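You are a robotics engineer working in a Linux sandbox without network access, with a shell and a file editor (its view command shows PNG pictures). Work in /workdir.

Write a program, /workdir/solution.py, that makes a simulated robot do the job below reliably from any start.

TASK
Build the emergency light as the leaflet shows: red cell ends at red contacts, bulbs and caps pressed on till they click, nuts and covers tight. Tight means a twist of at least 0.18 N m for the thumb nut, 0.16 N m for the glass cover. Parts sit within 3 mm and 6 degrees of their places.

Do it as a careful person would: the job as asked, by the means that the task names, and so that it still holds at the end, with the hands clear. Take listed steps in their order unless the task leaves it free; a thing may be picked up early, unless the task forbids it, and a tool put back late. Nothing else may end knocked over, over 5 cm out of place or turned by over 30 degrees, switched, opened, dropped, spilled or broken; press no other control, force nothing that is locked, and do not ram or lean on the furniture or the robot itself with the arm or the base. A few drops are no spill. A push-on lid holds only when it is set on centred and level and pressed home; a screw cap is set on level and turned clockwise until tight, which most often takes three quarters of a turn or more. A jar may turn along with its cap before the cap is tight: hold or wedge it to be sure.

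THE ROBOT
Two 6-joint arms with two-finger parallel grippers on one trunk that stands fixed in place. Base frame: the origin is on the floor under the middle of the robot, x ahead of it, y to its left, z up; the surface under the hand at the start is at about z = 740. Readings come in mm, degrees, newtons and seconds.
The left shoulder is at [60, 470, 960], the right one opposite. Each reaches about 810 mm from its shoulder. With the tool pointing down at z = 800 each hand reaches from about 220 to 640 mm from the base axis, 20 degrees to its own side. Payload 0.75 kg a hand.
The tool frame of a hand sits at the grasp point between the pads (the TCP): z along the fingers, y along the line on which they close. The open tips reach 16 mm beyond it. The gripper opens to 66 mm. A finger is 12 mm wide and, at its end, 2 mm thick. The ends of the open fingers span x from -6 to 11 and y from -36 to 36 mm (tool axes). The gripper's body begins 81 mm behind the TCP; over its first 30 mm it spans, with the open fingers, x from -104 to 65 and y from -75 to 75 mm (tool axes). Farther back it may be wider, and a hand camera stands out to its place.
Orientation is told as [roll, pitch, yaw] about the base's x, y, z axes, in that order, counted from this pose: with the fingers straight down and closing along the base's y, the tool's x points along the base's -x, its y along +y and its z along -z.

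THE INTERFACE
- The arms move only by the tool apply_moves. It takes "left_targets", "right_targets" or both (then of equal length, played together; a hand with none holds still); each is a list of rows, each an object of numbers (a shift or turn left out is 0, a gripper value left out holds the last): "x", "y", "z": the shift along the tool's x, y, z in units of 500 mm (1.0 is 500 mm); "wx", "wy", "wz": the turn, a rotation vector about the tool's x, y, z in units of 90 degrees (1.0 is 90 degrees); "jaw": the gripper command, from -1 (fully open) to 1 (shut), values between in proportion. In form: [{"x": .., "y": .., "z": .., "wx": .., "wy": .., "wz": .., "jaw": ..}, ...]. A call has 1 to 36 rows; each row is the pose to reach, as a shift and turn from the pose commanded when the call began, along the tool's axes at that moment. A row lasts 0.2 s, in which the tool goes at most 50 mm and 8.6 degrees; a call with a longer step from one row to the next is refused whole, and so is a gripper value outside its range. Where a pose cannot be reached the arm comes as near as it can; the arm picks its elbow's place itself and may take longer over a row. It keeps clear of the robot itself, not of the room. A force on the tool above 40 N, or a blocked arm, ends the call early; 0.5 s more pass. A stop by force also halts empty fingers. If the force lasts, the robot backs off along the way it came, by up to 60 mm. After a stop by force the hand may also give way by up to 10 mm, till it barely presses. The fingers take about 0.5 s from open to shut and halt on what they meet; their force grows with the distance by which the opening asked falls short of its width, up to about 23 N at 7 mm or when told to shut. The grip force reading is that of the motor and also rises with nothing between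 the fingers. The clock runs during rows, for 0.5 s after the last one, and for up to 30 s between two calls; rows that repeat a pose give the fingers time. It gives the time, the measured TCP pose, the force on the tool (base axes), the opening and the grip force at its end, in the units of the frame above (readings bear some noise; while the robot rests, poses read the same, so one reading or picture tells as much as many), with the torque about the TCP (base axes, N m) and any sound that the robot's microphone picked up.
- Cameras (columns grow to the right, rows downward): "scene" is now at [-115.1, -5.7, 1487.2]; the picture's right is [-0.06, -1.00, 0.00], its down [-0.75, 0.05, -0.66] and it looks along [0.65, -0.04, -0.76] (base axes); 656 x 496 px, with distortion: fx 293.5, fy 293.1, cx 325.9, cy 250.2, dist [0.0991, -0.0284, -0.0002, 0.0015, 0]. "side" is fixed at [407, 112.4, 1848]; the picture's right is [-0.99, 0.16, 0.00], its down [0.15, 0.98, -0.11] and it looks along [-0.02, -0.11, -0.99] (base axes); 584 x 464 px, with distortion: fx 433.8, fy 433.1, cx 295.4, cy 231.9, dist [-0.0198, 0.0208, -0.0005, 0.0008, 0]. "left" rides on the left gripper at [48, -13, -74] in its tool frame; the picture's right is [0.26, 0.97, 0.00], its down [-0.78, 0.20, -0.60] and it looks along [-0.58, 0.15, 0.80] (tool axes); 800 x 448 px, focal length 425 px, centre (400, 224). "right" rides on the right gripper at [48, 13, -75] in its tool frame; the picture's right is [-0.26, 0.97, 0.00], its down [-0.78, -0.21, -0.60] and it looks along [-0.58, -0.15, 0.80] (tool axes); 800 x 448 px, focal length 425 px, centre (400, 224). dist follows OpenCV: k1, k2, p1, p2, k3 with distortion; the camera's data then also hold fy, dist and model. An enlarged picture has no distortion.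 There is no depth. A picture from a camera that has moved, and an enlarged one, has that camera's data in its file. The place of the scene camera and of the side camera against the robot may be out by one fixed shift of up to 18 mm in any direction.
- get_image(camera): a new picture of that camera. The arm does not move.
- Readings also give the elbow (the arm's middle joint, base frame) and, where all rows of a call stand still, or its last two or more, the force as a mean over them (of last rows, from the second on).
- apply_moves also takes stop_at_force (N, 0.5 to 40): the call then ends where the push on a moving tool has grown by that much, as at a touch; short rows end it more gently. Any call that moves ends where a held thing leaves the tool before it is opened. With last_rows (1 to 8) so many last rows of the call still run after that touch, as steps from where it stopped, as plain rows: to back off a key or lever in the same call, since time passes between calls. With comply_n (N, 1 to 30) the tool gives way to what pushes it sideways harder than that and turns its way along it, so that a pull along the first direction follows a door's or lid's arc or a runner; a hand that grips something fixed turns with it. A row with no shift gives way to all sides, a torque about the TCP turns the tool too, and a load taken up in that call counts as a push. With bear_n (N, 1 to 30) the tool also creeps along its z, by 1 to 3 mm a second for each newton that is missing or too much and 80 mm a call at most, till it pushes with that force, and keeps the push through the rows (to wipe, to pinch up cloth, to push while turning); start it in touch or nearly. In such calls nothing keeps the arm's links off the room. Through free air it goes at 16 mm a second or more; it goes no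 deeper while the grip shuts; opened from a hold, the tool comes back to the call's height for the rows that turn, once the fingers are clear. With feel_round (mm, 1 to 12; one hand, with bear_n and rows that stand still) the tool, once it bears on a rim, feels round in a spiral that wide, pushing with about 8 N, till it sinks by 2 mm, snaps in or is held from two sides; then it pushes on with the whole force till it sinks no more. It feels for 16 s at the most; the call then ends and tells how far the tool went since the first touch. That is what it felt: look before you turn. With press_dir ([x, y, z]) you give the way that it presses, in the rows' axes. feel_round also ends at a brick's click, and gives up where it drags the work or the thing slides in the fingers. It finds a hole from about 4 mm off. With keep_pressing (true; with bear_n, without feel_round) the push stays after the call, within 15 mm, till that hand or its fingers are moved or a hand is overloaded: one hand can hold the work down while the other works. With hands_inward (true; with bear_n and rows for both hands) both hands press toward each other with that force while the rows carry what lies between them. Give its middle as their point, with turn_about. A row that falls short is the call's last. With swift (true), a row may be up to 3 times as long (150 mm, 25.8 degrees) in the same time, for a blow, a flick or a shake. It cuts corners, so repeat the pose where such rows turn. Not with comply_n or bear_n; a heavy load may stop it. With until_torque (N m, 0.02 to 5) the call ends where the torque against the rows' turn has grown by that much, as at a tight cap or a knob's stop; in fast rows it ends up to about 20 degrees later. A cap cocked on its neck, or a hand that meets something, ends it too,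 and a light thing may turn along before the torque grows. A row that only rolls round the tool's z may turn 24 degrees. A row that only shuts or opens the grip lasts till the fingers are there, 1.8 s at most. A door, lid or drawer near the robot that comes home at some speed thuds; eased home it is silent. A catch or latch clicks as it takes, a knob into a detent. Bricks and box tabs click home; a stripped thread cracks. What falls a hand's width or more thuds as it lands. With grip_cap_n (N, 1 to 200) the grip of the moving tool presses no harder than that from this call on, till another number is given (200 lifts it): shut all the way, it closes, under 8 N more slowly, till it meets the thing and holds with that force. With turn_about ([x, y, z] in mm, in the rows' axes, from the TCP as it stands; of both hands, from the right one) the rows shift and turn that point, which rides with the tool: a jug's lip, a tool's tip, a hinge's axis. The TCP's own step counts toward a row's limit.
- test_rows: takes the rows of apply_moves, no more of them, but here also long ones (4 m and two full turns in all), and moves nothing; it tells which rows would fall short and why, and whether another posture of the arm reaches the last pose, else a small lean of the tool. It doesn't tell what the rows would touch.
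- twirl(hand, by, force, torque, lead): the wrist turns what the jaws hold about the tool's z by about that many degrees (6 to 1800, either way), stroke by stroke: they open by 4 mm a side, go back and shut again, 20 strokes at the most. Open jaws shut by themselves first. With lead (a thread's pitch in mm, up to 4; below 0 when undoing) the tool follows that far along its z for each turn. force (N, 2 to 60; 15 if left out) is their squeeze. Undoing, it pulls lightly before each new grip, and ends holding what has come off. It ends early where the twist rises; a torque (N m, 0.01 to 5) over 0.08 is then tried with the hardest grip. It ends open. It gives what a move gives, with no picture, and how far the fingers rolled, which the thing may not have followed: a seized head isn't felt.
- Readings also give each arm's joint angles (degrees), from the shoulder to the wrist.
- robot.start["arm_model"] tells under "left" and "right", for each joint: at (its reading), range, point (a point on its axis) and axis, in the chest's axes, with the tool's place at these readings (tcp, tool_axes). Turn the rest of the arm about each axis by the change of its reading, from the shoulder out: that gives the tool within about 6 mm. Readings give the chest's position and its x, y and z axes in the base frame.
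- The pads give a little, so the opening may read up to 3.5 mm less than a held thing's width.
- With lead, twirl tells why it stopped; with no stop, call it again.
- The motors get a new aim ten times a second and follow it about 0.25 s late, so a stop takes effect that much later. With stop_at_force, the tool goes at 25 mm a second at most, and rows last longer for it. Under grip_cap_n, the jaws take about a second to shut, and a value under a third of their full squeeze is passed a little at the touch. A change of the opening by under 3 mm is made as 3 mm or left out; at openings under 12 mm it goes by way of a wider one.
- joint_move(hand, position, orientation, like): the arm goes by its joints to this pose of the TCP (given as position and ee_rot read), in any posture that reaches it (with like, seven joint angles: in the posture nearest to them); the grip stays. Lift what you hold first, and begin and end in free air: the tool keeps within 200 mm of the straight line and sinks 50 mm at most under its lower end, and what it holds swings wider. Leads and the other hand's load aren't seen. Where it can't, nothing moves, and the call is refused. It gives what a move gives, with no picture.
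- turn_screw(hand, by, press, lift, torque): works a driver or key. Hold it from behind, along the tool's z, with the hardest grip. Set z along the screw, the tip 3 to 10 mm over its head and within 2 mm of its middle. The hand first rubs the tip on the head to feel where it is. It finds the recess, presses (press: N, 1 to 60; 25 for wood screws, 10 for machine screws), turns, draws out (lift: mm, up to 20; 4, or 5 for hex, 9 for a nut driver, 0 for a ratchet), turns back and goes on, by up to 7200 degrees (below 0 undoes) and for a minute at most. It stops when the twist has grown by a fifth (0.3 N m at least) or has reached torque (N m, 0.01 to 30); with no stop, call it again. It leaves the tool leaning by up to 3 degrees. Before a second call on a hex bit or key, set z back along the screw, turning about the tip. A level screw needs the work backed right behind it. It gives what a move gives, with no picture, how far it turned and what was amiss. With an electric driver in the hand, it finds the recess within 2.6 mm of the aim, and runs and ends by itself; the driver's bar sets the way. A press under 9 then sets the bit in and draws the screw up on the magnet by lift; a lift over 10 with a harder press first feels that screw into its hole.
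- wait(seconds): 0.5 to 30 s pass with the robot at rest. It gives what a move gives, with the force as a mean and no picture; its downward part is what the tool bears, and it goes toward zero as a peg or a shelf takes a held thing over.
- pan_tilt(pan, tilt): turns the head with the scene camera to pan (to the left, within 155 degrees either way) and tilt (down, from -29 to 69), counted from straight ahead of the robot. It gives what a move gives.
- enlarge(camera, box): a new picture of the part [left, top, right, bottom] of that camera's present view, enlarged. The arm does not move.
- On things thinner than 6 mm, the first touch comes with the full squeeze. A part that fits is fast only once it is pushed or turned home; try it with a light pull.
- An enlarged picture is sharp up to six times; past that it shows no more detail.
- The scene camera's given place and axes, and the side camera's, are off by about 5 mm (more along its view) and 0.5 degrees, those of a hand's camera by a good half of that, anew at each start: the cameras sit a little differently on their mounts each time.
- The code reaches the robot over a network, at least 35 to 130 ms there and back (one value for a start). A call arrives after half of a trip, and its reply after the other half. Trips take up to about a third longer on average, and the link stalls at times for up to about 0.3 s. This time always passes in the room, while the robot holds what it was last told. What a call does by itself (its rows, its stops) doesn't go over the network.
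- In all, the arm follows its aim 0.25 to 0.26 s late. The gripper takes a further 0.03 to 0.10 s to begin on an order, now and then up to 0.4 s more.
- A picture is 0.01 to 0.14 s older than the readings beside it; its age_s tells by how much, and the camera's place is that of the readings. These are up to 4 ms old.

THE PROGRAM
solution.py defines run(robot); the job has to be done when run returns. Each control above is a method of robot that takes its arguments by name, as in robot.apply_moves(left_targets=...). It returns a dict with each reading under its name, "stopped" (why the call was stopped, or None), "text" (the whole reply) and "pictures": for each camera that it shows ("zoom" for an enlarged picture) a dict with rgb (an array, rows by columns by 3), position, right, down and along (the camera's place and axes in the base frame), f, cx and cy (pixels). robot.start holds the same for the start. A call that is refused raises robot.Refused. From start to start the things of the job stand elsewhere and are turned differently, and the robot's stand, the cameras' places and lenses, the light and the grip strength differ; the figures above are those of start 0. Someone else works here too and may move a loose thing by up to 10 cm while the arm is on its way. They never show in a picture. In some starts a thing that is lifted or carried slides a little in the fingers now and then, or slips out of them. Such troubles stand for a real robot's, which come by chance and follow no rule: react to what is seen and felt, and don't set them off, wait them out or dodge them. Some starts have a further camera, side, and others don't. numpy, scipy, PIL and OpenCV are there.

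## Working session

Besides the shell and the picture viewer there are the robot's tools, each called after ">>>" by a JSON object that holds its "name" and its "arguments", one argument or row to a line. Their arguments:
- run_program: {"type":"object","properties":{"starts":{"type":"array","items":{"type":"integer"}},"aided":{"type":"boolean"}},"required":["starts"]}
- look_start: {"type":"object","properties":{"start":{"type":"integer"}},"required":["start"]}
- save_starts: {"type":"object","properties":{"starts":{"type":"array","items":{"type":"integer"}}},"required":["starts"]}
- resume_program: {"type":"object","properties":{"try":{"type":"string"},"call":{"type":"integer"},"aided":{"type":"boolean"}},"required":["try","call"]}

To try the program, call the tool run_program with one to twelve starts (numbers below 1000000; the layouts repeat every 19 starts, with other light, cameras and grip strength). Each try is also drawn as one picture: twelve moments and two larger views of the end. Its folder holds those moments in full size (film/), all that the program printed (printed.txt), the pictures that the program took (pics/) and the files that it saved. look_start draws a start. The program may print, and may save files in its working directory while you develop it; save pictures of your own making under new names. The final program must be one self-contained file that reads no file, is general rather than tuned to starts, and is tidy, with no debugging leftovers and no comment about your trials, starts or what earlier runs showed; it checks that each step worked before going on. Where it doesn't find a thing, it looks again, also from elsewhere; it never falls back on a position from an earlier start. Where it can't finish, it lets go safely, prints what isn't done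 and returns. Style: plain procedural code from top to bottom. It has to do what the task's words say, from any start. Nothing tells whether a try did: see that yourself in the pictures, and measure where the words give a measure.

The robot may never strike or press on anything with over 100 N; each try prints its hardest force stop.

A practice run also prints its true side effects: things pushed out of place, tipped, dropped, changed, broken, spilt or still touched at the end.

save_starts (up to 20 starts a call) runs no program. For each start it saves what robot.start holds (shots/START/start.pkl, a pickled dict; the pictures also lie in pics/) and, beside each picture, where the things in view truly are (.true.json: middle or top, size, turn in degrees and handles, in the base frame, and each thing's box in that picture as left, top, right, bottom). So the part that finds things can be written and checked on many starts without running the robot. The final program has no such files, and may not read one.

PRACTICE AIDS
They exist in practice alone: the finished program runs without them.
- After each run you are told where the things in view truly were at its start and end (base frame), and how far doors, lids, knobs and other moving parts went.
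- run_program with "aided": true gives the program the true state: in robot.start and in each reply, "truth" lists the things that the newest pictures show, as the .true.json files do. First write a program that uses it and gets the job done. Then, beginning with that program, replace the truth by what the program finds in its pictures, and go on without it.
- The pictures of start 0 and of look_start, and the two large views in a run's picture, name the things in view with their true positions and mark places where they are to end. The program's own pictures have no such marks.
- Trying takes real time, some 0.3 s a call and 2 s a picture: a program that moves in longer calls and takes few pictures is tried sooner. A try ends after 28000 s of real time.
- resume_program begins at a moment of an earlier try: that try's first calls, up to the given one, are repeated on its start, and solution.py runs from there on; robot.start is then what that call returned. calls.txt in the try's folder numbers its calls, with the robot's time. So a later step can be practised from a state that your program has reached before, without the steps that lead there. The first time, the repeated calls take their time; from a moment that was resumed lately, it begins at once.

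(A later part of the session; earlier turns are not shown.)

>>> {"name": "run_program", "arguments": {
  "starts": [79,81,82,83,84,85,86,87,88,89,90,91]
}}

```text
start 79: the program ran to its end; ended at 1236 s after 724 calls; force stops 0; side effects: none; picture: runs/055_start79/film.png
truly, at the start (base frame, mm): emergency light housing middle [425.0, -50.0, 770.0], turned -90.0 degrees; battery cell middle [366.0, 320.0, 749.0], turned -97.0 degrees; battery cell middle [218.0, 149.0, 749.0], turned 12.0 degrees; battery cell middle [465.0, 244.0, 754.0], turned 2.0 degrees; battery cell middle [467.0, 202.0, 754.0], turned 2.0 degrees; charger module middle [541.0, -23.0, 754.0], turned 92.0 degrees; mains terminal middle [523.0, 19.0, 749.0], turned -78.0 degrees; surge module middle [538.0, 221.0, 752.0], turned 27.0 degrees; front plate middle [273.0, -37.0, 765.0], turned -95.0 degrees; spot reflector middle [556.0, -118.0, 757.0], turned -171.0 degrees; spot reflector middle [318.0, -410.0, 757.0], turned 74.0 degrees; thumb nut middle [321.0, 152.0, 752.0], turned 75.0 degrees; spot bulb middle [369.0, -235.0, 753.0], turned -12.0 degrees; glass cover middle [529.0, -292.0, 760.0], turned -25.0 degrees; thumb nut middle [260.0, 206.0, 752.0], turned 104.0 degrees; spot bulb middle [444.0, -268.0, 753.0], turned -88.0 degrees
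truly, at the end (base frame, mm): emergency light housing middle [379.0, -44.0, 770.0], turned -87.0 degrees; battery cell middle [376.0, 9.0, 761.0], turned -177.0 degrees; battery cell middle [379.0, -56.0, 761.0], turned -177.0 degrees; battery cell middle [379.0, -24.0, 761.0], turned 3.0 degrees; battery cell middle [374.0, 42.0, 761.0], turned 3.0 degrees; charger module middle [382.0, -89.0, 766.0], turned 93.0 degrees; mains terminal middle [358.0, -128.0, 761.0], turned 93.0 degrees; surge module middle [412.0, -125.0, 764.0], turned -87.0 degrees; front plate middle [379.0, -43.0, 797.0], turned -87.0 degrees; spot reflector middle [376.0, 19.0, 805.0], turned -152.0 degrees; spot reflector middle [383.0, -106.0, 805.0], turned 112.0 degrees; thumb nut middle [372.0, 86.0, 800.0], turned 65.0 degrees; spot bulb middle [375.0, 19.0, 801.0], turned 7.0 degrees; glass cover middle [375.0, 19.0, 808.0], turned -160.0 degrees; thumb nut middle [386.0, -174.0, 800.0], turned 78.0 degrees; spot bulb middle [382.0, -105.0, 801.0], turned -70.0 degrees
The emergency light is built.

start 81: the program ran to its end; ended at 1451 s after 843 calls; force stops 0; side effects: none; picture: runs/055_start81/film.png
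truly, at the start (base frame, mm): emergency light housing middle [416.0, 4.0, 770.0], turned -90.0 degrees; battery cell middle [576.0, 342.0, 749.0], turned 63.0 degrees; battery cell middle [463.0, 289.0, 754.0], turned 9.0 degrees; battery cell middle [470.0, 248.0, 754.0], turned 9.0 degrees; battery cell middle [539.0, 232.0, 749.0], turned -73.0 degrees; charger module middle [324.0, 207.0, 754.0], turned 161.0 degrees; mains terminal middle [386.0, 259.0, 749.0], turned -8.0 degrees; surge module middle [249.0, 299.0, 752.0], turned -29.0 degrees; front plate middle [234.0, -50.0, 765.0], turned -97.0 degrees; spot reflector middle [265.0, -336.0, 757.0], turned 53.0 degrees; spot reflector middle [493.0, -322.0, 757.0], turned -40.0 degrees; thumb nut middle [324.0, 276.0, 752.0], turned -89.0 degrees; spot bulb middle [357.0, -222.0, 753.0], turned 70.0 degrees; glass cover middle [569.0, -231.0, 760.0], turned -31.0 degrees; thumb nut middle [344.0, 355.0, 752.0], turned -160.0 degrees; spot bulb middle [338.0, -297.0, 753.0], turned 144.0 degrees
truly, at the end (base frame, mm): emergency light housing middle [353.0, 10.0, 770.0], turned -91.0 degrees; battery cell middle [355.0, 63.0, 761.0], turned 178.0 degrees; battery cell middle [354.0, 30.0, 761.0], turned -1.0 degrees; battery cell middle [355.0, 96.0, 761.0], turned -1.0 degrees; battery cell middle [353.0, -3.0, 761.0], turned 179.0 degrees; charger module middle [353.0, -36.0, 766.0], turned -91.0 degrees; mains terminal middle [326.0, -72.0, 761.0], turned -91.0 degrees; surge module middle [380.0, -73.0, 764.0], turned -91.0 degrees; front plate middle [352.0, 11.0, 797.0], turned -91.0 degrees; spot reflector middle [353.0, 73.0, 805.0], turned -144.0 degrees; spot reflector middle [352.0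, -50.0, 805.0], turned -4.0 degrees; thumb nut middle [351.0, -120.0, 800.0], turned 162.0 degrees; spot bulb middle [354.0, 73.0, 801.0], turned 174.0 degrees; glass cover middle [354.0, 73.0, 808.0], turned -127.0 degrees; thumb nut middle [355.0, 140.0, 800.0], turned 8.0 degrees; spot bulb middle [351.0, -51.0, 801.0], turned 173.0 degrees
Trying again: the cell is not where it was.
Trying again: the thumb nut has turned in the fingers.
Trying again: the thumb nut has turned in the fingers.
The emergency light is built.

start 82: the program ran to its end; ended at 751 s after 388 calls; force stops 0; side effects: none; picture: runs/055_start82/film.png
truly, at the start (base frame, mm): emergency light housing middle [516.0, 120.0, 770.0], turned -89.0 degrees; battery cell middle [560.0, 437.0, 754.0], turned -9.0 degrees; battery cell middle [741.0, 378.0, 749.0], turned -79.0 degrees; battery cell middle [547.0, 354.0, 754.0], turned -9.0 degrees; battery cell middle [631.0, 295.0, 749.0], turned 100.0 degrees; charger module middle [423.0, 375.0, 754.0], turned 21.0 degrees; mains terminal middle [301.0, 533.0, 749.0], turned -155.0 degrees; surge module middle [552.0, 573.0, 752.0], turned -119.0 degrees; front plate middle [334.0, 134.0, 765.0], turned -86.0 degrees; spot reflector middle [545.0, -233.0, 757.0], turned 93.0 degrees; spot reflector middle [438.0, -292.0, 757.0], turned 148.0 degrees; thumb nut middle [479.0, 325.0, 752.0], turned -108.0 degrees; spot bulb middle [350.0, -53.0, 753.0], turned 176.0 degrees; glass cover middle [599.0, -128.0, 760.0], turned -175.0 degrees; thumb nut middle [365.0, 387.0, 752.0], turned -111.0 degrees; spot bulb middle [466.0, -135.0, 753.0], turned 14.0 degrees
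truly, at the end (base frame, mm): emergency light housing middle [482.0, 143.0, 770.0], turned -95.0 degrees; battery cell middle [490.0, 229.0, 761.0], turned -5.0 degrees; battery cell middle [481.0, 131.0, 761.0], turned 176.0 degrees; battery cell middle [484.0, 163.0, 761.0], turned -5.0 degrees; battery cell middle [486.0, 197.0, 761.0], turned 175.0 degrees; charger module middle [501.0, 215.0, 774.0], turned -96.0 degrees; mains terminal middle [449.0, 63.0, 761.0], turned -95.0 degrees; surge module middle [502.0, 59.0, 764.0], turned -95.0 degrees; front plate middle [334.0, 134.0, 765.0], turned -86.0 degrees; spot reflector middle [545.0, -233.0, 757.0], turned 93.0 degrees; spot reflector middle [438.0, -292.0, 757.0], turned 148.0 degrees; thumb nut middle [490.0, 346.0, 753.0], turned -41.0 degrees; spot bulb middle [350.0, -53.0, 753.0], turned 176.0 degrees; glass cover middle [599.0, -128.0, 760.0], turned -175.0 degrees; thumb nut middle [365.0, 387.0, 752.0], turned -111.0 degrees; spot bulb middle [466.0, -135.0, 753.0], turned 14.0 degrees
Trying again: something has slipped out of the left hand.
Trying again: something has slipped out of the left hand.
Trying again: the hands find no way to bring a charger module to its place.
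Trying again: the charger module is not where it was.
Trying again: the hands find no way to bring a charger module to its place.
Trying again: the charger module is not where it was.
Trying again: the hands find no way to bring a charger module to its place.
Stopped: the hands find no way to bring a charger module to its place. Not done: charger module, front plate, thumb nut, green cap, red cap, bulb, reflector, glass cover.

start 83: the program ran to its end; ended at 1466 s after 922 calls; force stops 0; side effects: none; picture: runs/055_start83/film.png
truly, at the start (base frame, mm): emergency light housing middle [439.0, 115.0, 770.0], turned -80.0 degrees; battery cell middle [383.0, 486.0, 749.0], turned 79.0 degrees; battery cell middle [388.0, 380.0, 749.0], turned 105.0 degrees; battery cell middle [531.0, 363.0, 749.0], turned -120.0 degrees; battery cell middle [450.0, 312.0, 754.0], turned 0.0 degrees; charger module middle [314.0, 473.0, 754.0], turned 87.0 degrees; mains terminal middle [244.0, 537.0, 749.0], turned -79.0 degrees; surge module middle [232.0, 354.0, 752.0], turned 179.0 degrees; front plate middle [252.0, 98.0, 765.0], turned -88.0 degrees; spot reflector middle [481.0, -94.0, 757.0], turned -135.0 degrees; spot reflector middle [205.0, -243.0, 757.0], turned -159.0 degrees; thumb nut middle [334.0, 335.0, 752.0], turned 61.0 degrees; spot bulb middle [411.0, -80.0, 753.0], turned -157.0 degrees; glass cover middle [563.0, -142.0, 760.0], turned -80.0 degrees; thumb nut middle [282.0, 340.0, 752.0], turned -34.0 degrees; spot bulb middle [298.0, -103.0, 753.0], turned -96.0 degrees
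truly, at the end (base frame, mm): emergency light housing middle [376.0, 140.0, 770.0], turned -82.0 degrees; battery cell middle [374.0, 159.0, 761.0], turned 8.0 degrees; battery cell middle [368.0, 192.0, 761.0], turned -172.0 degrees; battery cell middle [378.0, 126.0, 761.0], turned -171.0 degrees; battery cell middle [364.0, 224.0, 761.0], turned 8.0 degrees; charger module middle [383.0, 94.0, 766.0], turned 98.0 degrees; mains terminal middle [362.0, 53.0, 761.0], turned -82.0 degrees; surge module middle [416.0, 62.0, 764.0], turned 98.0 degrees; front plate middle [376.0, 140.0, 797.0], turned -81.0 degrees; spot reflector middle [385.0, 79.0, 805.0], turned -122.0 degrees; spot reflector middle [366.0, 200.0, 805.0], turned 109.0 degrees; thumb nut middle [357.0, 268.0, 800.0], turned 57.0 degrees; spot bulb middle [366.0, 201.0, 801.0], turned -118.0 degrees; glass cover middle [366.0, 201.0, 808.0], turned 159.0 degrees; thumb nut middle [395.0, 11.0, 800.0], turned -88.0 degrees; spot bulb middle [385.0, 78.0, 801.0], turned -85.0 degrees
Trying again: the fingers do not get round the reflector.
Trying again: the fingers do not get round the reflector.
Trying again: the fingers do not get round the reflector.
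Trying again: the fingers do not get round the reflector.
Trying again: the fingers do not get round the reflector.
Trying again: the fingers do not get round the reflector.
Trying again: something has slipped out of the right hand.
The emergency light is built.

start 84: the program ran to its end; ended at 1287 s after 781 calls; force stops 0; side effects: none; picture: runs/055_start84/film.png
truly, at the start (base frame, mm): emergency light housing middle [464.0, -24.0, 770.0], turned -94.0 degrees; battery cell middle [510.0, 416.0, 749.0], turned -20.0 degrees; battery cell middle [580.0, 340.0, 749.0], turned -28.0 degrees; battery cell middle [637.0, 232.0, 749.0], turned 108.0 degrees; battery cell middle [428.0, 224.0, 754.0], turned 1.0 degrees; charger module middle [311.0, 425.0, 754.0], turned -29.0 degrees; mains terminal middle [519.0, 176.0, 749.0], turned 86.0 degrees; surge module middle [358.0, 220.0, 752.0], turned 65.0 degrees; front plate middle [265.0, 0.0, 765.0], turned -90.0 degrees; spot reflector middle [544.0, -260.0, 757.0], turned 77.0 degrees; spot reflector middle [372.0, -226.0, 757.0], turned -20.0 degrees; thumb nut middle [370.0, 154.0, 752.0], turned -72.0 degrees; spot bulb middle [298.0, -232.0, 753.0], turned -111.0 degrees; glass cover middle [458.0, -226.0, 760.0], turned -129.0 degrees; thumb nut middle [307.0, 242.0, 752.0], turned -130.0 degrees; spot bulb middle [332.0, -360.0, 753.0], turned -9.0 degrees
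truly, at the end (base frame, mm): emergency light housing middle [394.0, 39.0, 770.0], turned -105.0 degrees; battery cell middle [400.0, 58.0, 761.0], turned -15.0 degrees; battery cell middle [417.0, 121.0, 761.0], turned -15.0 degrees; battery cell middle [391.0, 26.0, 761.0], turned 165.0 degrees; battery cell middle [408.0, 90.0, 761.0], turned 165.0 degrees; charger module middle [383.0, -6.0, 766.0], turned 75.0 degrees; mains terminal middle [348.0, -35.0, 761.0], turned 75.0 degrees; surge module middle [400.0, -49.0, 764.0], turned -105.0 degrees; front plate middle [395.0, 39.0, 797.0], turned -105.0 degrees; spot reflector middle [411.0, 100.0, 805.0], turned 76.0 degrees; spot reflector middle [380.0, -21.0, 805.0], turned -6.0 degrees; thumb nut middle [360.0, -87.0, 800.0], turned 131.0 degrees; spot bulb middle [379.0, -21.0, 801.0], turned -97.0 degrees; glass cover middle [379.0, -21.0, 808.0], turned -18.0 degrees; thumb nut middle [429.0, 164.0, 800.0], turned -127.0 degrees; spot bulb middle [411.0, 99.0, 801.0], turned -129.0 degrees
Trying again: the thumb nut has turned in the fingers.
The emergency light is built.

start 85: the program ran to its end; ended at 3100 s after 1184 calls; force stops 0; side effects: none; picture: runs/055_start85/film.png
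truly, at the start (base frame, mm): emergency light housing middle [514.0, 32.0, 770.0], turned -92.0 degrees; battery cell middle [641.0, 353.0, 749.0], turned 125.0 degrees; battery cell middle [527.0, 395.0, 754.0], turned -14.0 degrees; battery cell middle [517.0, 354.0, 754.0], turned -14.0 degrees; battery cell middle [610.0, 210.0, 749.0], turned -14.0 degrees; charger module middle [409.0, 339.0, 754.0], turned 36.0 degrees; mains terminal middle [613.0, 265.0, 749.0], turned -89.0 degrees; surge module middle [492.0, 220.0, 752.0], turned 156.0 degrees; front plate middle [340.0, 30.0, 765.0], turned -99.0 degrees; spot reflector middle [533.0, -351.0, 757.0], turned 9.0 degrees; spot reflector middle [717.0, -234.0, 757.0], turned -14.0 degrees; thumb nut middle [381.0, 234.0, 752.0], turned -75.0 degrees; spot bulb middle [569.0, -174.0, 753.0], turned 99.0 degrees; glass cover middle [648.0, -115.0, 760.0], turned -107.0 degrees; thumb nut middle [289.0, 276.0, 752.0], turned -70.0 degrees; spot bulb middle [450.0, -230.0, 753.0], turned -1.0 degrees
truly, at the end (base frame, mm): emergency light housing middle [461.0, -40.0, 770.0], turned -78.0 degrees; battery cell middle [465.0, -52.0, 761.0], turned -168.0 degrees; battery cell middle [444.0, 45.0, 761.0], turned 12.0 degrees; battery cell middle [451.0, 13.0, 761.0], turned -168.0 degrees; battery cell middle [458.0, -20.0, 761.0], turned 12.0 degrees; charger module middle [471.0, -84.0, 766.0], turned 102.0 degrees; mains terminal middle [454.0, -126.0, 761.0], turned 102.0 degrees; surge module middle [506.0, -115.0, 764.0], turned 102.0 degrees; front plate middle [461.0, -41.0, 797.0], turned -78.0 degrees; spot reflector middle [533.0, -351.0, 757.0], turned 9.0 degrees; spot reflector middle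 [717.0, -234.0, 757.0], turned -14.0 degrees; thumb nut middle [284.0, 57.0, 753.0], turned -180.0 degrees; spot bulb middle [569.0, -174.0, 753.0], turned 99.0 degrees; glass cover middle [648.0, -115.0, 760.0], turned -107.0 degrees; thumb nut middle [435.0, 87.0, 800.0], turned -123.0 degrees; spot bulb middle [450.0, -230.0, 753.0], turned -1.0 degrees
Trying again: the thumb nut is not where it was.
Trying again: the thumb nut is not where it was.
Trying again: a thumb nut is not in sight.
Trying again: a thumb nut is not in sight.
Trying again: a thumb nut is not in sight.
Trying again: a thumb nut is not in sight.
Trying again: a thumb nut is not in sight.
Stopped: a thumb nut is not in sight. Not done: thumb nut, green cap, red cap, bulb, reflector, glass cover.

start 86: the program ran to its end; ended at 1429 s after 898 calls; force stops 0; side effects: none; picture: runs/055_start86/film.png
truly, at the start (base frame, mm): emergency light housing middle [522.0, 56.0, 770.0], turned 92.0 degrees; battery cell middle [473.0, 385.0, 754.0], turned 5.0 degrees; battery cell middle [572.0, 405.0, 749.0], turned 161.0 degrees; battery cell middle [574.0, 306.0, 749.0], turned -64.0 degrees; battery cell middle [484.0, 260.0, 754.0], turned 5.0 degrees; charger module middle [515.0, 526.0, 754.0], turned 157.0 degrees; mains terminal middle [430.0, 471.0, 749.0], turned 161.0 degrees; surge module middle [375.0, 200.0, 752.0], turned -157.0 degrees; front plate middle [296.0, 14.0, 765.0], turned -84.0 degrees; spot reflector middle [276.0, -324.0, 757.0], turned 118.0 degrees; spot reflector middle [512.0, -306.0, 757.0], turned -91.0 degrees; thumb nut middle [321.0, 254.0, 752.0], turned -105.0 degrees; spot bulb middle [507.0, -133.0, 753.0], turned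 -122.0 degrees; glass cover middle [575.0, -138.0, 760.0], turned -174.0 degrees; thumb nut middle [380.0, 369.0, 752.0], turned 160.0 degrees; spot bulb middle [420.0, -258.0, 753.0], turned 2.0 degrees
truly, at the end (base frame, mm): emergency light housing middle [459.0, 236.0, 770.0], turned 69.0 degrees; battery cell middle [428.0, 155.0, 761.0], turned 159.0 degrees; battery cell middle [451.0, 217.0, 761.0], turned 159.0 degrees; battery cell middle [464.0, 247.0, 761.0], turned -21.0 degrees; battery cell middle [440.0, 186.0, 761.0], turned -21.0 degrees; charger module middle [476.0, 279.0, 766.0], turned 69.0 degrees; mains terminal middle [512.0, 304.0, 761.0], turned 69.0 degrees; surge module middle [462.0, 323.0, 764.0], turned 69.0 degrees; front plate middle [459.0, 235.0, 797.0], turned 69.0 degrees; spot reflector middle [437.0, 176.0, 805.0], turned 64.0 degrees; spot reflector middle [480.0, 293.0, 805.0], turned -3.0 degrees; thumb nut middle [413.0, 114.0, 800.0], turned -128.0 degrees; spot bulb middle [437.0, 177.0, 801.0], turned -68.0 degrees; glass cover middle [481.0, 293.0, 808.0], turned 65.0 degrees; thumb nut middle [505.0, 357.0, 800.0], turned 137.0 degrees; spot bulb middle [481.0, 293.0, 801.0], turned 72.0 degrees
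The emergency light is built.

start 87: the program ran to its end; ended at 1351 s after 803 calls; force stops 0; side effects: none; picture: runs/055_start87/film.png
truly, at the start (base frame, mm): emergency light housing middle [464.0, -49.0, 770.0], turned -90.0 degrees; battery cell middle [508.0, 414.0, 749.0], turned -96.0 degrees; battery cell middle [663.0, 239.0, 749.0], turned -125.0 degrees; battery cell middle [503.0, 197.0, 754.0], turned -10.0 degrees; battery cell middle [496.0, 156.0, 754.0], turned -10.0 degrees; charger module middle [610.0, 128.0, 754.0], turned -9.0 degrees; mains terminal middle [375.0, 163.0, 749.0], turned -147.0 degrees; surge module middle [405.0, 338.0, 752.0], turned -163.0 degrees; front plate middle [288.0, -35.0, 765.0], turned -83.0 degrees; spot reflector middle [616.0, -9.0, 757.0], turned -104.0 degrees; spot reflector middle [607.0, -380.0, 757.0], turned -85.0 degrees; thumb nut middle [320.0, 159.0, 752.0], turned 45.0 degrees; spot bulb middle [427.0, -228.0, 753.0], turned -154.0 degrees; glass cover middle [528.0, -319.0, 760.0], turned -11.0 degrees; thumb nut middle [266.0, 264.0, 752.0], turned -52.0 degrees; spot bulb middle [430.0, -318.0, 753.0], turned 68.0 degrees
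truly, at the end (base frame, mm): emergency light housing middle [458.0, -158.0, 770.0], turned -93.0 degrees; battery cell middle [461.0, -105.0, 761.0], turned 177.0 degrees; battery cell middle [457.0, -171.0, 761.0], turned 177.0 degrees; battery cell middle [463.0, -72.0, 761.0], turned -3.0 degrees; battery cell middle [460.0, -138.0, 761.0], turned -3.0 degrees; charger module middle [455.0, -204.0, 766.0], turned 87.0 degrees; mains terminal middle [427.0, -239.0, 761.0], turned 87.0 degrees; surge module middle [481.0, -242.0, 764.0], turned 87.0 degrees; front plate middle [459.0, -159.0, 797.0], turned -93.0 degrees; spot reflector middle [462.0, -97.0, 805.0], turned -152.0 degrees; spot reflector middle [456.0, -220.0, 805.0], turned -60.0 degrees; thumb nut middle [450.0, -288.0, 800.0], turned -5.0 degrees; spot bulb middle [462.0, -97.0, 801.0], turned -157.0 degrees; glass cover middle [455.0, -220.0, 808.0], turned -121.0 degrees; thumb nut middle [465.0, -29.0, 800.0], turned -89.0 degrees; spot bulb middle [455.0, -220.0, 801.0], turned 94.0 degrees
The emergency light is built.

start 88: the program ran to its end; ended at 1257 s after 767 calls; force stops 0; side effects: none; picture: runs/055_start88/film.png
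truly, at the start (base frame, mm): emergency light housing middle [473.0, 103.0, 770.0], turned -90.0 degrees; battery cell middle [437.0, 425.0, 749.0], turned 93.0 degrees; battery cell middle [509.0, 412.0, 754.0], turned -6.0 degrees; battery cell middle [611.0, 320.0, 749.0], turned 152.0 degrees; battery cell middle [590.0, 242.0, 749.0], turned -68.0 degrees; charger module middle [358.0, 481.0, 754.0], turned 139.0 degrees; mains terminal middle [396.0, 329.0, 749.0], turned 155.0 degrees; surge module middle [574.0, 146.0, 752.0], turned 178.0 degrees; front plate middle [300.0, 73.0, 765.0], turned -91.0 degrees; spot reflector middle [579.0, 3.0, 757.0], turned 163.0 degrees; spot reflector middle [448.0, -265.0, 757.0], turned -26.0 degrees; thumb nut middle [360.0, 244.0, 752.0], turned -91.0 degrees; spot bulb middle [403.0, -90.0, 753.0], turned -14.0 degrees; glass cover middle [524.0, -108.0, 760.0], turned -135.0 degrees; thumb nut middle [282.0, 302.0, 752.0], turned 50.0 degrees; spot bulb middle [387.0, -174.0, 753.0], turned 47.0 degrees
truly, at the end (base frame, mm): emergency light housing middle [442.0, 162.0, 770.0], turned -104.0 degrees; battery cell middle [456.0, 213.0, 761.0], turned 166.0 degrees; battery cell middle [447.0, 182.0, 761.0], turned -14.0 degrees; battery cell middle [440.0, 149.0, 761.0], turned 166.0 degrees; battery cell middle [462.0, 245.0, 761.0], turned -14.0 degrees; charger module middle [432.0, 117.0, 766.0], turned 76.0 degrees; surge module middle [450.0, 75.0, 764.0], turned -104.0 degrees; front plate middle [443.0, 161.0, 797.0], turned -104.0 degrees; spot reflector middle [458.0, 221.0, 805.0], turned 74.0 degrees; spot reflector middle [429.0, 101.0, 805.0], turned 170.0 degrees; thumb nut middle [473.0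, 288.0, 800.0], turned -165.0 degrees; spot bulb middle [429.0, 101.0, 801.0], turned 2.0 degrees; glass cover middle [458.0, 221.0, 808.0], turned 81.0 degrees; thumb nut middle [411.0, 35.0, 800.0], turned 5.0 degrees; spot bulb middle [458.0, 221.0, 801.0], turned 94.0 degrees; glass cover middle [429.0, 101.0, 808.0], turned -153.0 degrees
The emergency light is built.

start 89: the program ran to its end; ended at 1349 s after 782 calls; force stops 0; side effects: none; picture: runs/055_start89/film.png
truly, at the start (base frame, mm): emergency light housing middle [464.0, 30.0, 770.0], turned -92.0 degrees; battery cell middle [500.0, 388.0, 754.0], turned 0.0 degrees; battery cell middle [500.0, 346.0, 754.0], turned 0.0 degrees; battery cell middle [500.0, 304.0, 754.0], turned 0.0 degrees; battery cell middle [576.0, 250.0, 749.0], turned -118.0 degrees; charger module middle [420.0, 258.0, 754.0], turned 172.0 degrees; mains terminal middle [421.0, 341.0, 749.0], turned 147.0 degrees; surge module middle [267.0, 256.0, 752.0], turned 175.0 degrees; front plate middle [284.0, 26.0, 765.0], turned -93.0 degrees; spot reflector middle [544.0, -183.0, 757.0], turned 14.0 degrees; spot reflector middle [403.0, -343.0, 757.0], turned 162.0 degrees; thumb nut middle [324.0, 223.0, 752.0], turned -111.0 degrees; spot bulb middle [387.0, -174.0, 753.0], turned -152.0 degrees; glass cover middle [636.0, -160.0, 760.0], turned -178.0 degrees; thumb nut middle [266.0, 366.0, 752.0], turned -54.0 degrees; spot bulb middle [353.0, -231.0, 753.0], turned 97.0 degrees
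truly, at the end (base frame, mm): emergency light housing middle [414.0, 67.0, 770.0], turned -101.0 degrees; battery cell middle [418.0, 87.0, 761.0], turned -11.0 degrees; battery cell middle [430.0, 151.0, 761.0], turned -11.0 degrees; battery cell middle [411.0, 54.0, 761.0], turned 169.0 degrees; battery cell middle [424.0, 119.0, 761.0], turned 169.0 degrees; charger module middle [406.0, 22.0, 766.0], turned -101.0 degrees; mains terminal middle [373.0, -9.0, 761.0], turned 79.0 degrees; surge module middle [426.0, -20.0, 764.0], turned 79.0 degrees; front plate middle [415.0, 66.0, 797.0], turned -101.0 degrees; spot reflector middle [404.0, 6.0, 805.0], turned 18.0 degrees; spot reflector middle [427.0, 127.0, 805.0], turned 31.0 degrees; thumb nut middle [439.0, 195.0, 800.0], turned -124.0 degrees; spot bulb middle [404.0, 5.0, 801.0], turned -163.0 degrees; glass cover middle [404.0, 5.0, 808.0], turned 47.0 degrees; thumb nut middle [389.0, -61.0, 800.0], turned -100.0 degrees; spot bulb middle [427.0, 127.0, 801.0], turned 11.0 degrees
The emergency light is built.

start 90: the program ran to its end; ended at 1361 s after 810 calls; force stops 0; side effects: none; picture: runs/055_start90/film.png
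truly, at the start (base frame, mm): emergency light housing middle [537.0, 112.0, 770.0], turned -93.0 degrees; battery cell middle [669.0, 478.0, 749.0], turned -65.0 degrees; battery cell middle [534.0, 383.0, 754.0], turned 6.0 degrees; battery cell middle [538.0, 342.0, 754.0], turned 6.0 degrees; battery cell middle [416.0, 329.0, 749.0], turned -24.0 degrees; charger module middle [505.0, 526.0, 754.0], turned 145.0 degrees; mains terminal middle [616.0, 332.0, 749.0], turned 49.0 degrees; surge module middle [351.0, 403.0, 752.0], turned -132.0 degrees; front plate middle [340.0, 124.0, 765.0], turned -91.0 degrees; spot reflector middle [361.0, -288.0, 757.0], turned 166.0 degrees; spot reflector middle [449.0, -271.0, 757.0], turned -7.0 degrees; thumb nut middle [426.0, 409.0, 752.0], turned -107.0 degrees; spot bulb middle [507.0, -125.0, 753.0], turned -54.0 degrees; glass cover middle [609.0, -112.0, 760.0], turned -49.0 degrees; thumb nut middle [332.0, 345.0, 752.0], turned -114.0 degrees; spot bulb middle [556.0, -186.0, 753.0], turned -84.0 degrees
truly, at the end (base frame, mm): emergency light housing middle [474.0, 218.0, 770.0], turned -101.0 degrees; battery cell middle [483.0, 269.0, 761.0], turned 169.0 degrees; battery cell middle [491.0, 302.0, 761.0], turned -11.0 degrees; battery cell middle [471.0, 205.0, 761.0], turned 169.0 degrees; battery cell middle [478.0, 237.0, 761.0], turned -11.0 degrees; charger module middle [465.0, 172.0, 766.0], turned 79.0 degrees; mains terminal middle [432.0, 141.0, 761.0], turned 79.0 degrees; surge module middle [485.0, 131.0, 764.0], turned -101.0 degrees; front plate middle [474.0, 217.0, 797.0], turned -101.0 degrees; spot reflector middle [487.0, 277.0, 805.0], turned -133.0 degrees; spot reflector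 middle [462.0, 156.0, 805.0], turned 40.0 degrees; thumb nut middle [499.0, 345.0, 800.0], turned 78.0 degrees; spot bulb middle [486.0, 277.0, 801.0], turned 9.0 degrees; glass cover middle [462.0, 156.0, 808.0], turned 145.0 degrees; thumb nut middle [448.0, 90.0, 800.0], turned -133.0 degrees; spot bulb middle [462.0, 156.0, 801.0], turned -34.0 degrees
The emergency light is built.

start 91: the program ran to its end; ended at 1382 s after 825 calls; force stops 0; side effects: none; picture: runs/055_start91/film.png
truly, at the start (base frame, mm): emergency light housing middle [510.0, 126.0, 770.0], turned -93.0 degrees; battery cell middle [423.0, 473.0, 749.0], turned 174.0 degrees; battery cell middle [623.0, 454.0, 754.0], turned -2.0 degrees; battery cell middle [622.0, 412.0, 754.0], turned -2.0 degrees; battery cell middle [558.0, 339.0, 749.0], turned -91.0 degrees; charger module middle [591.0, 588.0, 754.0], turned -18.0 degrees; mains terminal middle [393.0, 381.0, 749.0], turned 112.0 degrees; surge module middle [380.0, 566.0, 752.0], turned 165.0 degrees; front plate middle [352.0, 154.0, 765.0], turned -93.0 degrees; spot reflector middle [500.0, -168.0, 757.0], turned 120.0 degrees; spot reflector middle [389.0, -195.0, 757.0], turned 69.0 degrees; thumb nut middle [314.0, 375.0, 752.0], turned -105.0 degrees; spot bulb middle [328.0, -40.0, 753.0], turned -69.0 degrees; glass cover middle [452.0, -84.0, 760.0], turned -102.0 degrees; thumb nut middle [348.0, 445.0, 752.0], turned 120.0 degrees; spot bulb middle [375.0, -114.0, 753.0], turned -53.0 degrees
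truly, at the end (base frame, mm): emergency light housing middle [502.0, 217.0, 770.0], turned -108.0 degrees; battery cell middle [518.0, 267.0, 761.0], turned 162.0 degrees; battery cell middle [529.0, 299.0, 761.0], turned -18.0 degrees; battery cell middle [498.0, 205.0, 761.0], turned 162.0 degrees; battery cell middle [508.0, 236.0, 761.0], turned -18.0 degrees; charger module middle [488.0, 173.0, 766.0], turned -108.0 degrees; mains terminal middle [452.0, 147.0, 761.0], turned 72.0 degrees; surge module middle [503.0, 129.0, 764.0], turned 72.0 degrees; front plate middle [503.0, 217.0, 797.0], turned -108.0 degrees; spot reflector middle [483.0, 158.0, 805.0], turned 179.0 degrees; spot reflector middle [521.0, 276.0, 805.0], turned 137.0 degrees; thumb nut middle [462.0, 94.0, 800.0], turned 173.0 degrees; spot bulb middle [522.0, 276.0, 801.0], turned -27.0 degrees; glass cover middle [522.0, 276.0, 808.0], turned 140.0 degrees; thumb nut middle [542.0, 341.0, 800.0], turned -36.0 degrees; spot bulb middle [484.0, 158.0, 801.0], turned -22.0 degrees
Trying again: something has slipped out of the right hand.
The emergency light is built.
```

```bash
cd /workdir; ls dev | head -150; wc -l dev/p*.py; cat runs/055_start82/notes.txt | tail -80
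```

```text
all0.py
all1.py
base0.py
cmp.py
dv.py
e1.py
e10.py
e11.py
e12.py
e13.py
e14.py
e15.py
e16.py
e17.py
e18.py
e19.py
e2.py
e20.py
e21.py
e22.py
e23.py
e24.py
e25.py
e3.py
e4.py
e5.py
e6.py
e7.py
e8.py
e9.py
ed.py
full.py
h5.py
harness.py
jl.py
kin.py
mk.sh
models0.py
mv.py
nt.sh
p1_robot.py
p2_vision.py
p3_shapes.py
p4_find.py
p5_room.py
p6_calib.py
p7_plan.py
p8_handle.py
p9_job.py
pv.py
r1.py
sh.py
t1.py
t10.py
t11.py
t12.py
t13.py
t14.py
t15.py
t16.py
t17.py
t18.py
t19.py
t2.py
t20.py
t21.py
t22.py
t23.py
t24.py
t25.py
t26.py
t27.py
t28.py
t29.py
t3.py
t30.py
t31.py
t32.py
t33.py
t34.py
t35.py
t36.py
t37.py
t38.py
t39.py
t4.py
t40.py
t41.py
t42.py
t43.py
t44.py
t45.py
t46.py
t47.py
t48.py
t49.py
t5.py
t50.py
t51.py
t52.py
t53.py
t54.py
t55.py
t56.py
t57.py
t58.py
t59.py
t6.py
t60.py
t61.py
t62.py
t63.py
t64.py
t65.py
t66.py
t67.py
t68.py
t69.py
t7.py
t70.py
t71.py
t72.py
t73.py
t74.py
t75.py
t76.py
t77.py
t78.py
t79.py
t8.py
t80.py
t81.py
t82.py
t83.py
t84.py
t85.py
t86.py
t87.py
t88.py
t89.py
t9.py
tw.sh
vis.py
   327 dev/p1_robot.py
   231 dev/p2_vision.py
    72 dev/p3_shapes.py
   166 dev/p4_find.py
   150 dev/p5_room.py
   354 dev/p6_calib.py
   298 dev/p7_plan.py
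   406 dev/p8_handle.py
   167 dev/p9_job.py
     7 dev/pv.py
  2178 total
172 t283 ===== surge module left  3.36 16.00 [554.2 573.1] [504.2 57.2] [44.8 56.2 54.3 -8.5 59.2 45.2]
172 t283 route 2 20.75
175 t288 hover surge module 0.91 [0.6 -0.3 -1.4 -0.0 0.0 -0.7]
179 t293 closed 20.90 22 [1.4 0.6 1.0 0.1 -0.3 -0.0] 28.00
181 t294 in hand 0.92 [-0.5 0.8 0.2 0.2 0.1 -0.1] 20.90 4 0.00 0
181 t294 route 2 16.60
184 t299 in hand 0.91 [0.8 0.1 2.2 -0.1 0.2 0.1] 20.90 1 0.84 8
184 t299 work 0.90 [-0.2 -0.1 -0.3 0.0 0.0 0.0]
186 t300 work 0.85 [0.3 0.2 0.2 0.0 0.0 -0.0]
189 t303 in 0 [-0.8 0.6 5.2 0.4 0.3 -0.2] [1.4 -3.2 4.6 -0.7 -0.3 0.3] [-4.0 4.0 10.6]
192 t306 work 0.88 [0.2 0.0 0.0 -0.0 0.1 -0.0]
195 t310 in 1 [0.9 -0.2 5.3 0.2 0.1 0.1] [3.4 -2.7 4.6 -0.4 -0.6 -0.1] [-2.6 0.4 10.2]
198 t313 work 0.85 [-0.0 -0.1 -0.0 -0.0 -0.0 0.1]
200 t315 in 2 [0.1 -0.0 7.2 -0.2 -0.1 -0.1] [0.2 0.3 0.0 0.1 0.1 -0.0] [-13.1 12.5 7.1]
205 t320 work 0.89 [-0.1 -0.0 -0.0 0.1 -0.1 0.0]
208 t324 touch left 16.07 [0.5 -0.1 0.4 -0.2 -0.2 0.1] [3.9 -4.9 8.7]
209 t325 CHECKPOINT mains
209 t325 ===== mains terminal left  2.34 0.00 [303.2 533.0] [450.7 61.9] [44.6 56.7 52.4 3.7 72.3 39.5]
211 t329 hover mains terminal 0.91 [1.1 -0.1 0.3 0.1 0.0 -0.8]
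214 t333 closed 20.90 22 [1.0 0.1 -0.0 0.2 -0.3 0.0] 27.80
216 t334 in hand 0.95 [0.4 0.4 -0.2 0.2 1.0 -0.1] 20.90 4 0.00 0
216 t334 route 2 16.60
219 t339 work 0.74 [-0.3 0.3 0.1 0.1 -0.2 -0.0]
221 t340 work 0.74 [0.0 -0.3 -0.0 -0.1 -0.1 0.0]
223 t343 in 0 [0.6 0.6 4.9 0.0 0.0 0.1] [0.3 0.5 1.4 0.1 0.0 0.1] [-9.9 9.9 6.4]
228 t348 work 0.75 [0.2 -0.1 -0.1 -0.1 0.1 -0.0]
234 t354 touch left 0.12 [-1.0 0.7 0.0 0.1 0.0 -0.1] [-1.2 0.8 10.8]
235 t355 CHECKPOINT charger
235 t355 ===== charger module left  0.66 0.00 [425.3 374.1] [479.8 96.4] [40.0 55.5 54.0 3.6 71.8 35.0]
235 t355 route 2 19.35
238 t359 hover charger module 0.93 [0.4 -0.1 -0.2 0.0 0.0 -0.8]
242 t364 closed 16.90 18 [0.9 0.1 0.4 0.0 0.1 0.0] 28.00
244 t365 in hand 0.93 [0.0 0.3 -0.3 0.1 0.0 -0.0] 16.90 4 0.00 0
244 t365 route 3 20.86
246 t368 TROUBLE something has slipped out of the left hand
256 t377 survey work 0.88
256 t377 survey ((froate [335.0 133.0] 0.85) (glaver [600.0 -129.0] 0.97) (glaver [702.0 -206.0] 0.96) (bululb [351.0 -54.0] 0.94) (bululb [467.0 -136.0] 0.94) (thunut [367.0 386.0] 0.93) (reftor [440.0 -292.0] 0.91) (thunut [480.0 324.0] 0.90) (redcap [369.0 -104.0] 0.87) (grecap [537.0 -127.0] 0.85) (reftor [545.0 -235.0] 0.82))
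264 t401 rounds (7.91 0.40) (8.11 0.44)
264 t401 examined charger module [541.6 215.8 770.0] 0.44 [488.5 206.9 747.4] 0.00
264 t401 ===== charger module left relay 1.13 0.00 [480.5 324.1] [470.0 390.0] [9.7 33.2 103.0 3.3 45.2 -5.2]
264 t401 route 3 15.12
268 t422 hover thumb nut 0.90 [0.7 0.8 0.1 0.0 -0.0 -0.0]
271 t426 closed 24.50 25.60 [0.9 -0.4 0.1 -0.0 -0.0 0.1] 27.60
272 t427 TROUBLE something has slipped out of the left hand
282 t435 survey work 0.88
282 t435 survey ((froate [335.0 133.0] 0.84) (glaver [600.0 -129.0] 0.97) (glaver [702.0 -206.0] 0.96) (bululb [351.0 -54.0] 0.94) (bululb [467.0 -136.0] 0.94) (thunut [367.0 386.0] 0.93) (reftor [440.0 -292.0] 0.90) (redcap [369.0 -104.0] 0.87) (grecap [537.0 -127.0] 0.85) (reftor [545.0 -235.0] 0.80) (chaule [489.0 207.0] 0.44))
282 t435 TROUBLE the hands find no way to bring a charger module to its place
288 t435 survey work 0.88
288 t435 survey ((froate [335.0 133.0] 0.84) (glaver [600.0 -129.0] 0.97) (glaver [702.0 -206.0] 0.96) (bululb [351.0 -54.0] 0.94) (bululb [467.0 -136.0] 0.94) (thunut [367.0 386.0] 0.92) (reftor [440.0 -292.0] 0.90) (reftor [545.0 -234.0] 0.89) (redcap [369.0 -104.0] 0.87) (grecap [537.0 -127.0] 0.85))
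298 t472 rounds (9.42 0.34) (9.22 0.33)
298 t472 examined charger module [541.6 215.8 770.0] 0.34 [489.8 211.5 759.8] 0.00
298 t472 ===== charger module left relay 5.22 0.00 [489.8 211.5] [470.0 440.0] [2.8 31.6 104.6 3.3 45.1 2.9]
300 t489 hover charger module 0.34 [-1.6 8.5 -0.0 0.0 -0.0 0.2]
300 t489 TROUBLE the charger module is not where it was
308 t495 survey work 0.88
308 t495 survey ((froate [335.0 133.0] 0.83) (glaver [600.0 -129.0] 0.97) (glaver [702.0 -206.0] 0.96) (bululb [351.0 -54.0] 0.94) (bululb [467.0 -136.0] 0.94) (thunut [367.0 386.0] 0.93) (reftor [440.0 -292.0] 0.87) (redcap [369.0 -104.0] 0.87) (grecap [537.0 -127.0] 0.85) (reftor [547.0 -233.0] 0.82))
318 t523 rounds (10.34 0.41) (11.42 0.44)
318 t523 examined charger module [541.6 215.8 770.0] 0.44 [495.4 208.3 748.9] 0.00
318 t523 TROUBLE the hands find no way to bring a charger module to its place
325 t541 survey work 0.89
325 t541 survey ((froate [335.0 133.0] 0.84) (glaver [600.0 -129.0] 0.97) (glaver [702.0 -206.0] 0.96) (bululb [351.0 -54.0] 0.94) (bululb [467.0 -136.0] 0.94) (thunut [367.0 386.0] 0.92) (reftor [440.0 -292.0] 0.88) (redcap [369.0 -104.0] 0.87) (reftor [545.0 -234.0] 0.86) (grecap [537.0 -127.0] 0.85))
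337 t572 rounds (10.54 0.32) (7.74 0.25)
337 t572 examined charger module [541.6 215.8 770.0] 0.32 [490.1 216.4 760.0] 12.37
349 t611 rounds (14.19 0.43) (14.18 0.42)
349 t611 examined charger module [478.3 213.9 770.0] 0.43 [491.7 210.7 758.1] 0.00
349 t611 ===== charger module left relay 21.72 32.00 [491.7 210.7] [460.0 440.0] [2.0 50.4 74.1 4.9 88.8 1.6]
349 t611 route 2 18.90
352 t644 hover charger module 0.36 [1.5 9.9 0.0 0.0 -0.0 0.3]
352 t644 TROUBLE the charger module is not where it was
360 t651 survey work 0.89
360 t651 survey ((froate [335.0 133.0] 0.84) (glaver [600.0 -129.0] 0.97) (glaver [702.0 -206.0] 0.96) (bululb [351.0 -54.0] 0.94) (bululb [467.0 -136.0] 0.94) (thunut [367.0 386.0] 0.93) (redcap [369.0 -104.0] 0.87) (grecap [537.0 -127.0] 0.85) (reftor [440.0 -292.0] 0.85) (reftor [545.0 -235.0] 0.82))
372 t677 rounds (13.22 0.43) (12.17 0.41)
372 t677 examined charger module [541.6 216.8 770.0] 0.43 [491.0 204.3 746.3] 9.25
372 t677 TROUBLE the hands find no way to bring a charger module to its place
379 t712 survey work 0.88
379 t712 survey ((froate [335.0 133.0] 0.84) (glaver [600.0 -129.0] 0.97) (glaver [702.0 -206.0] 0.96) (bululb [351.0 -54.0] 0.94) (bululb [467.0 -136.0] 0.92) (thunut [367.0 386.0] 0.93) (reftor [440.0 -292.0] 0.87) (redcap [369.0 -104.0] 0.87) (grecap [537.0 -127.0] 0.85) (reftor [546.0 -236.0] 0.65))
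387 t735 rounds (10.34 0.50) (9.46 0.49)
387 t735 examined charger module [541.6 215.8 770.0] 0.50 [490.2 208.8 748.8] 0.00
387 t735 TROUBLE the hands find no way to bring a charger module to its place
388 t751 END 752.19 224.18
```

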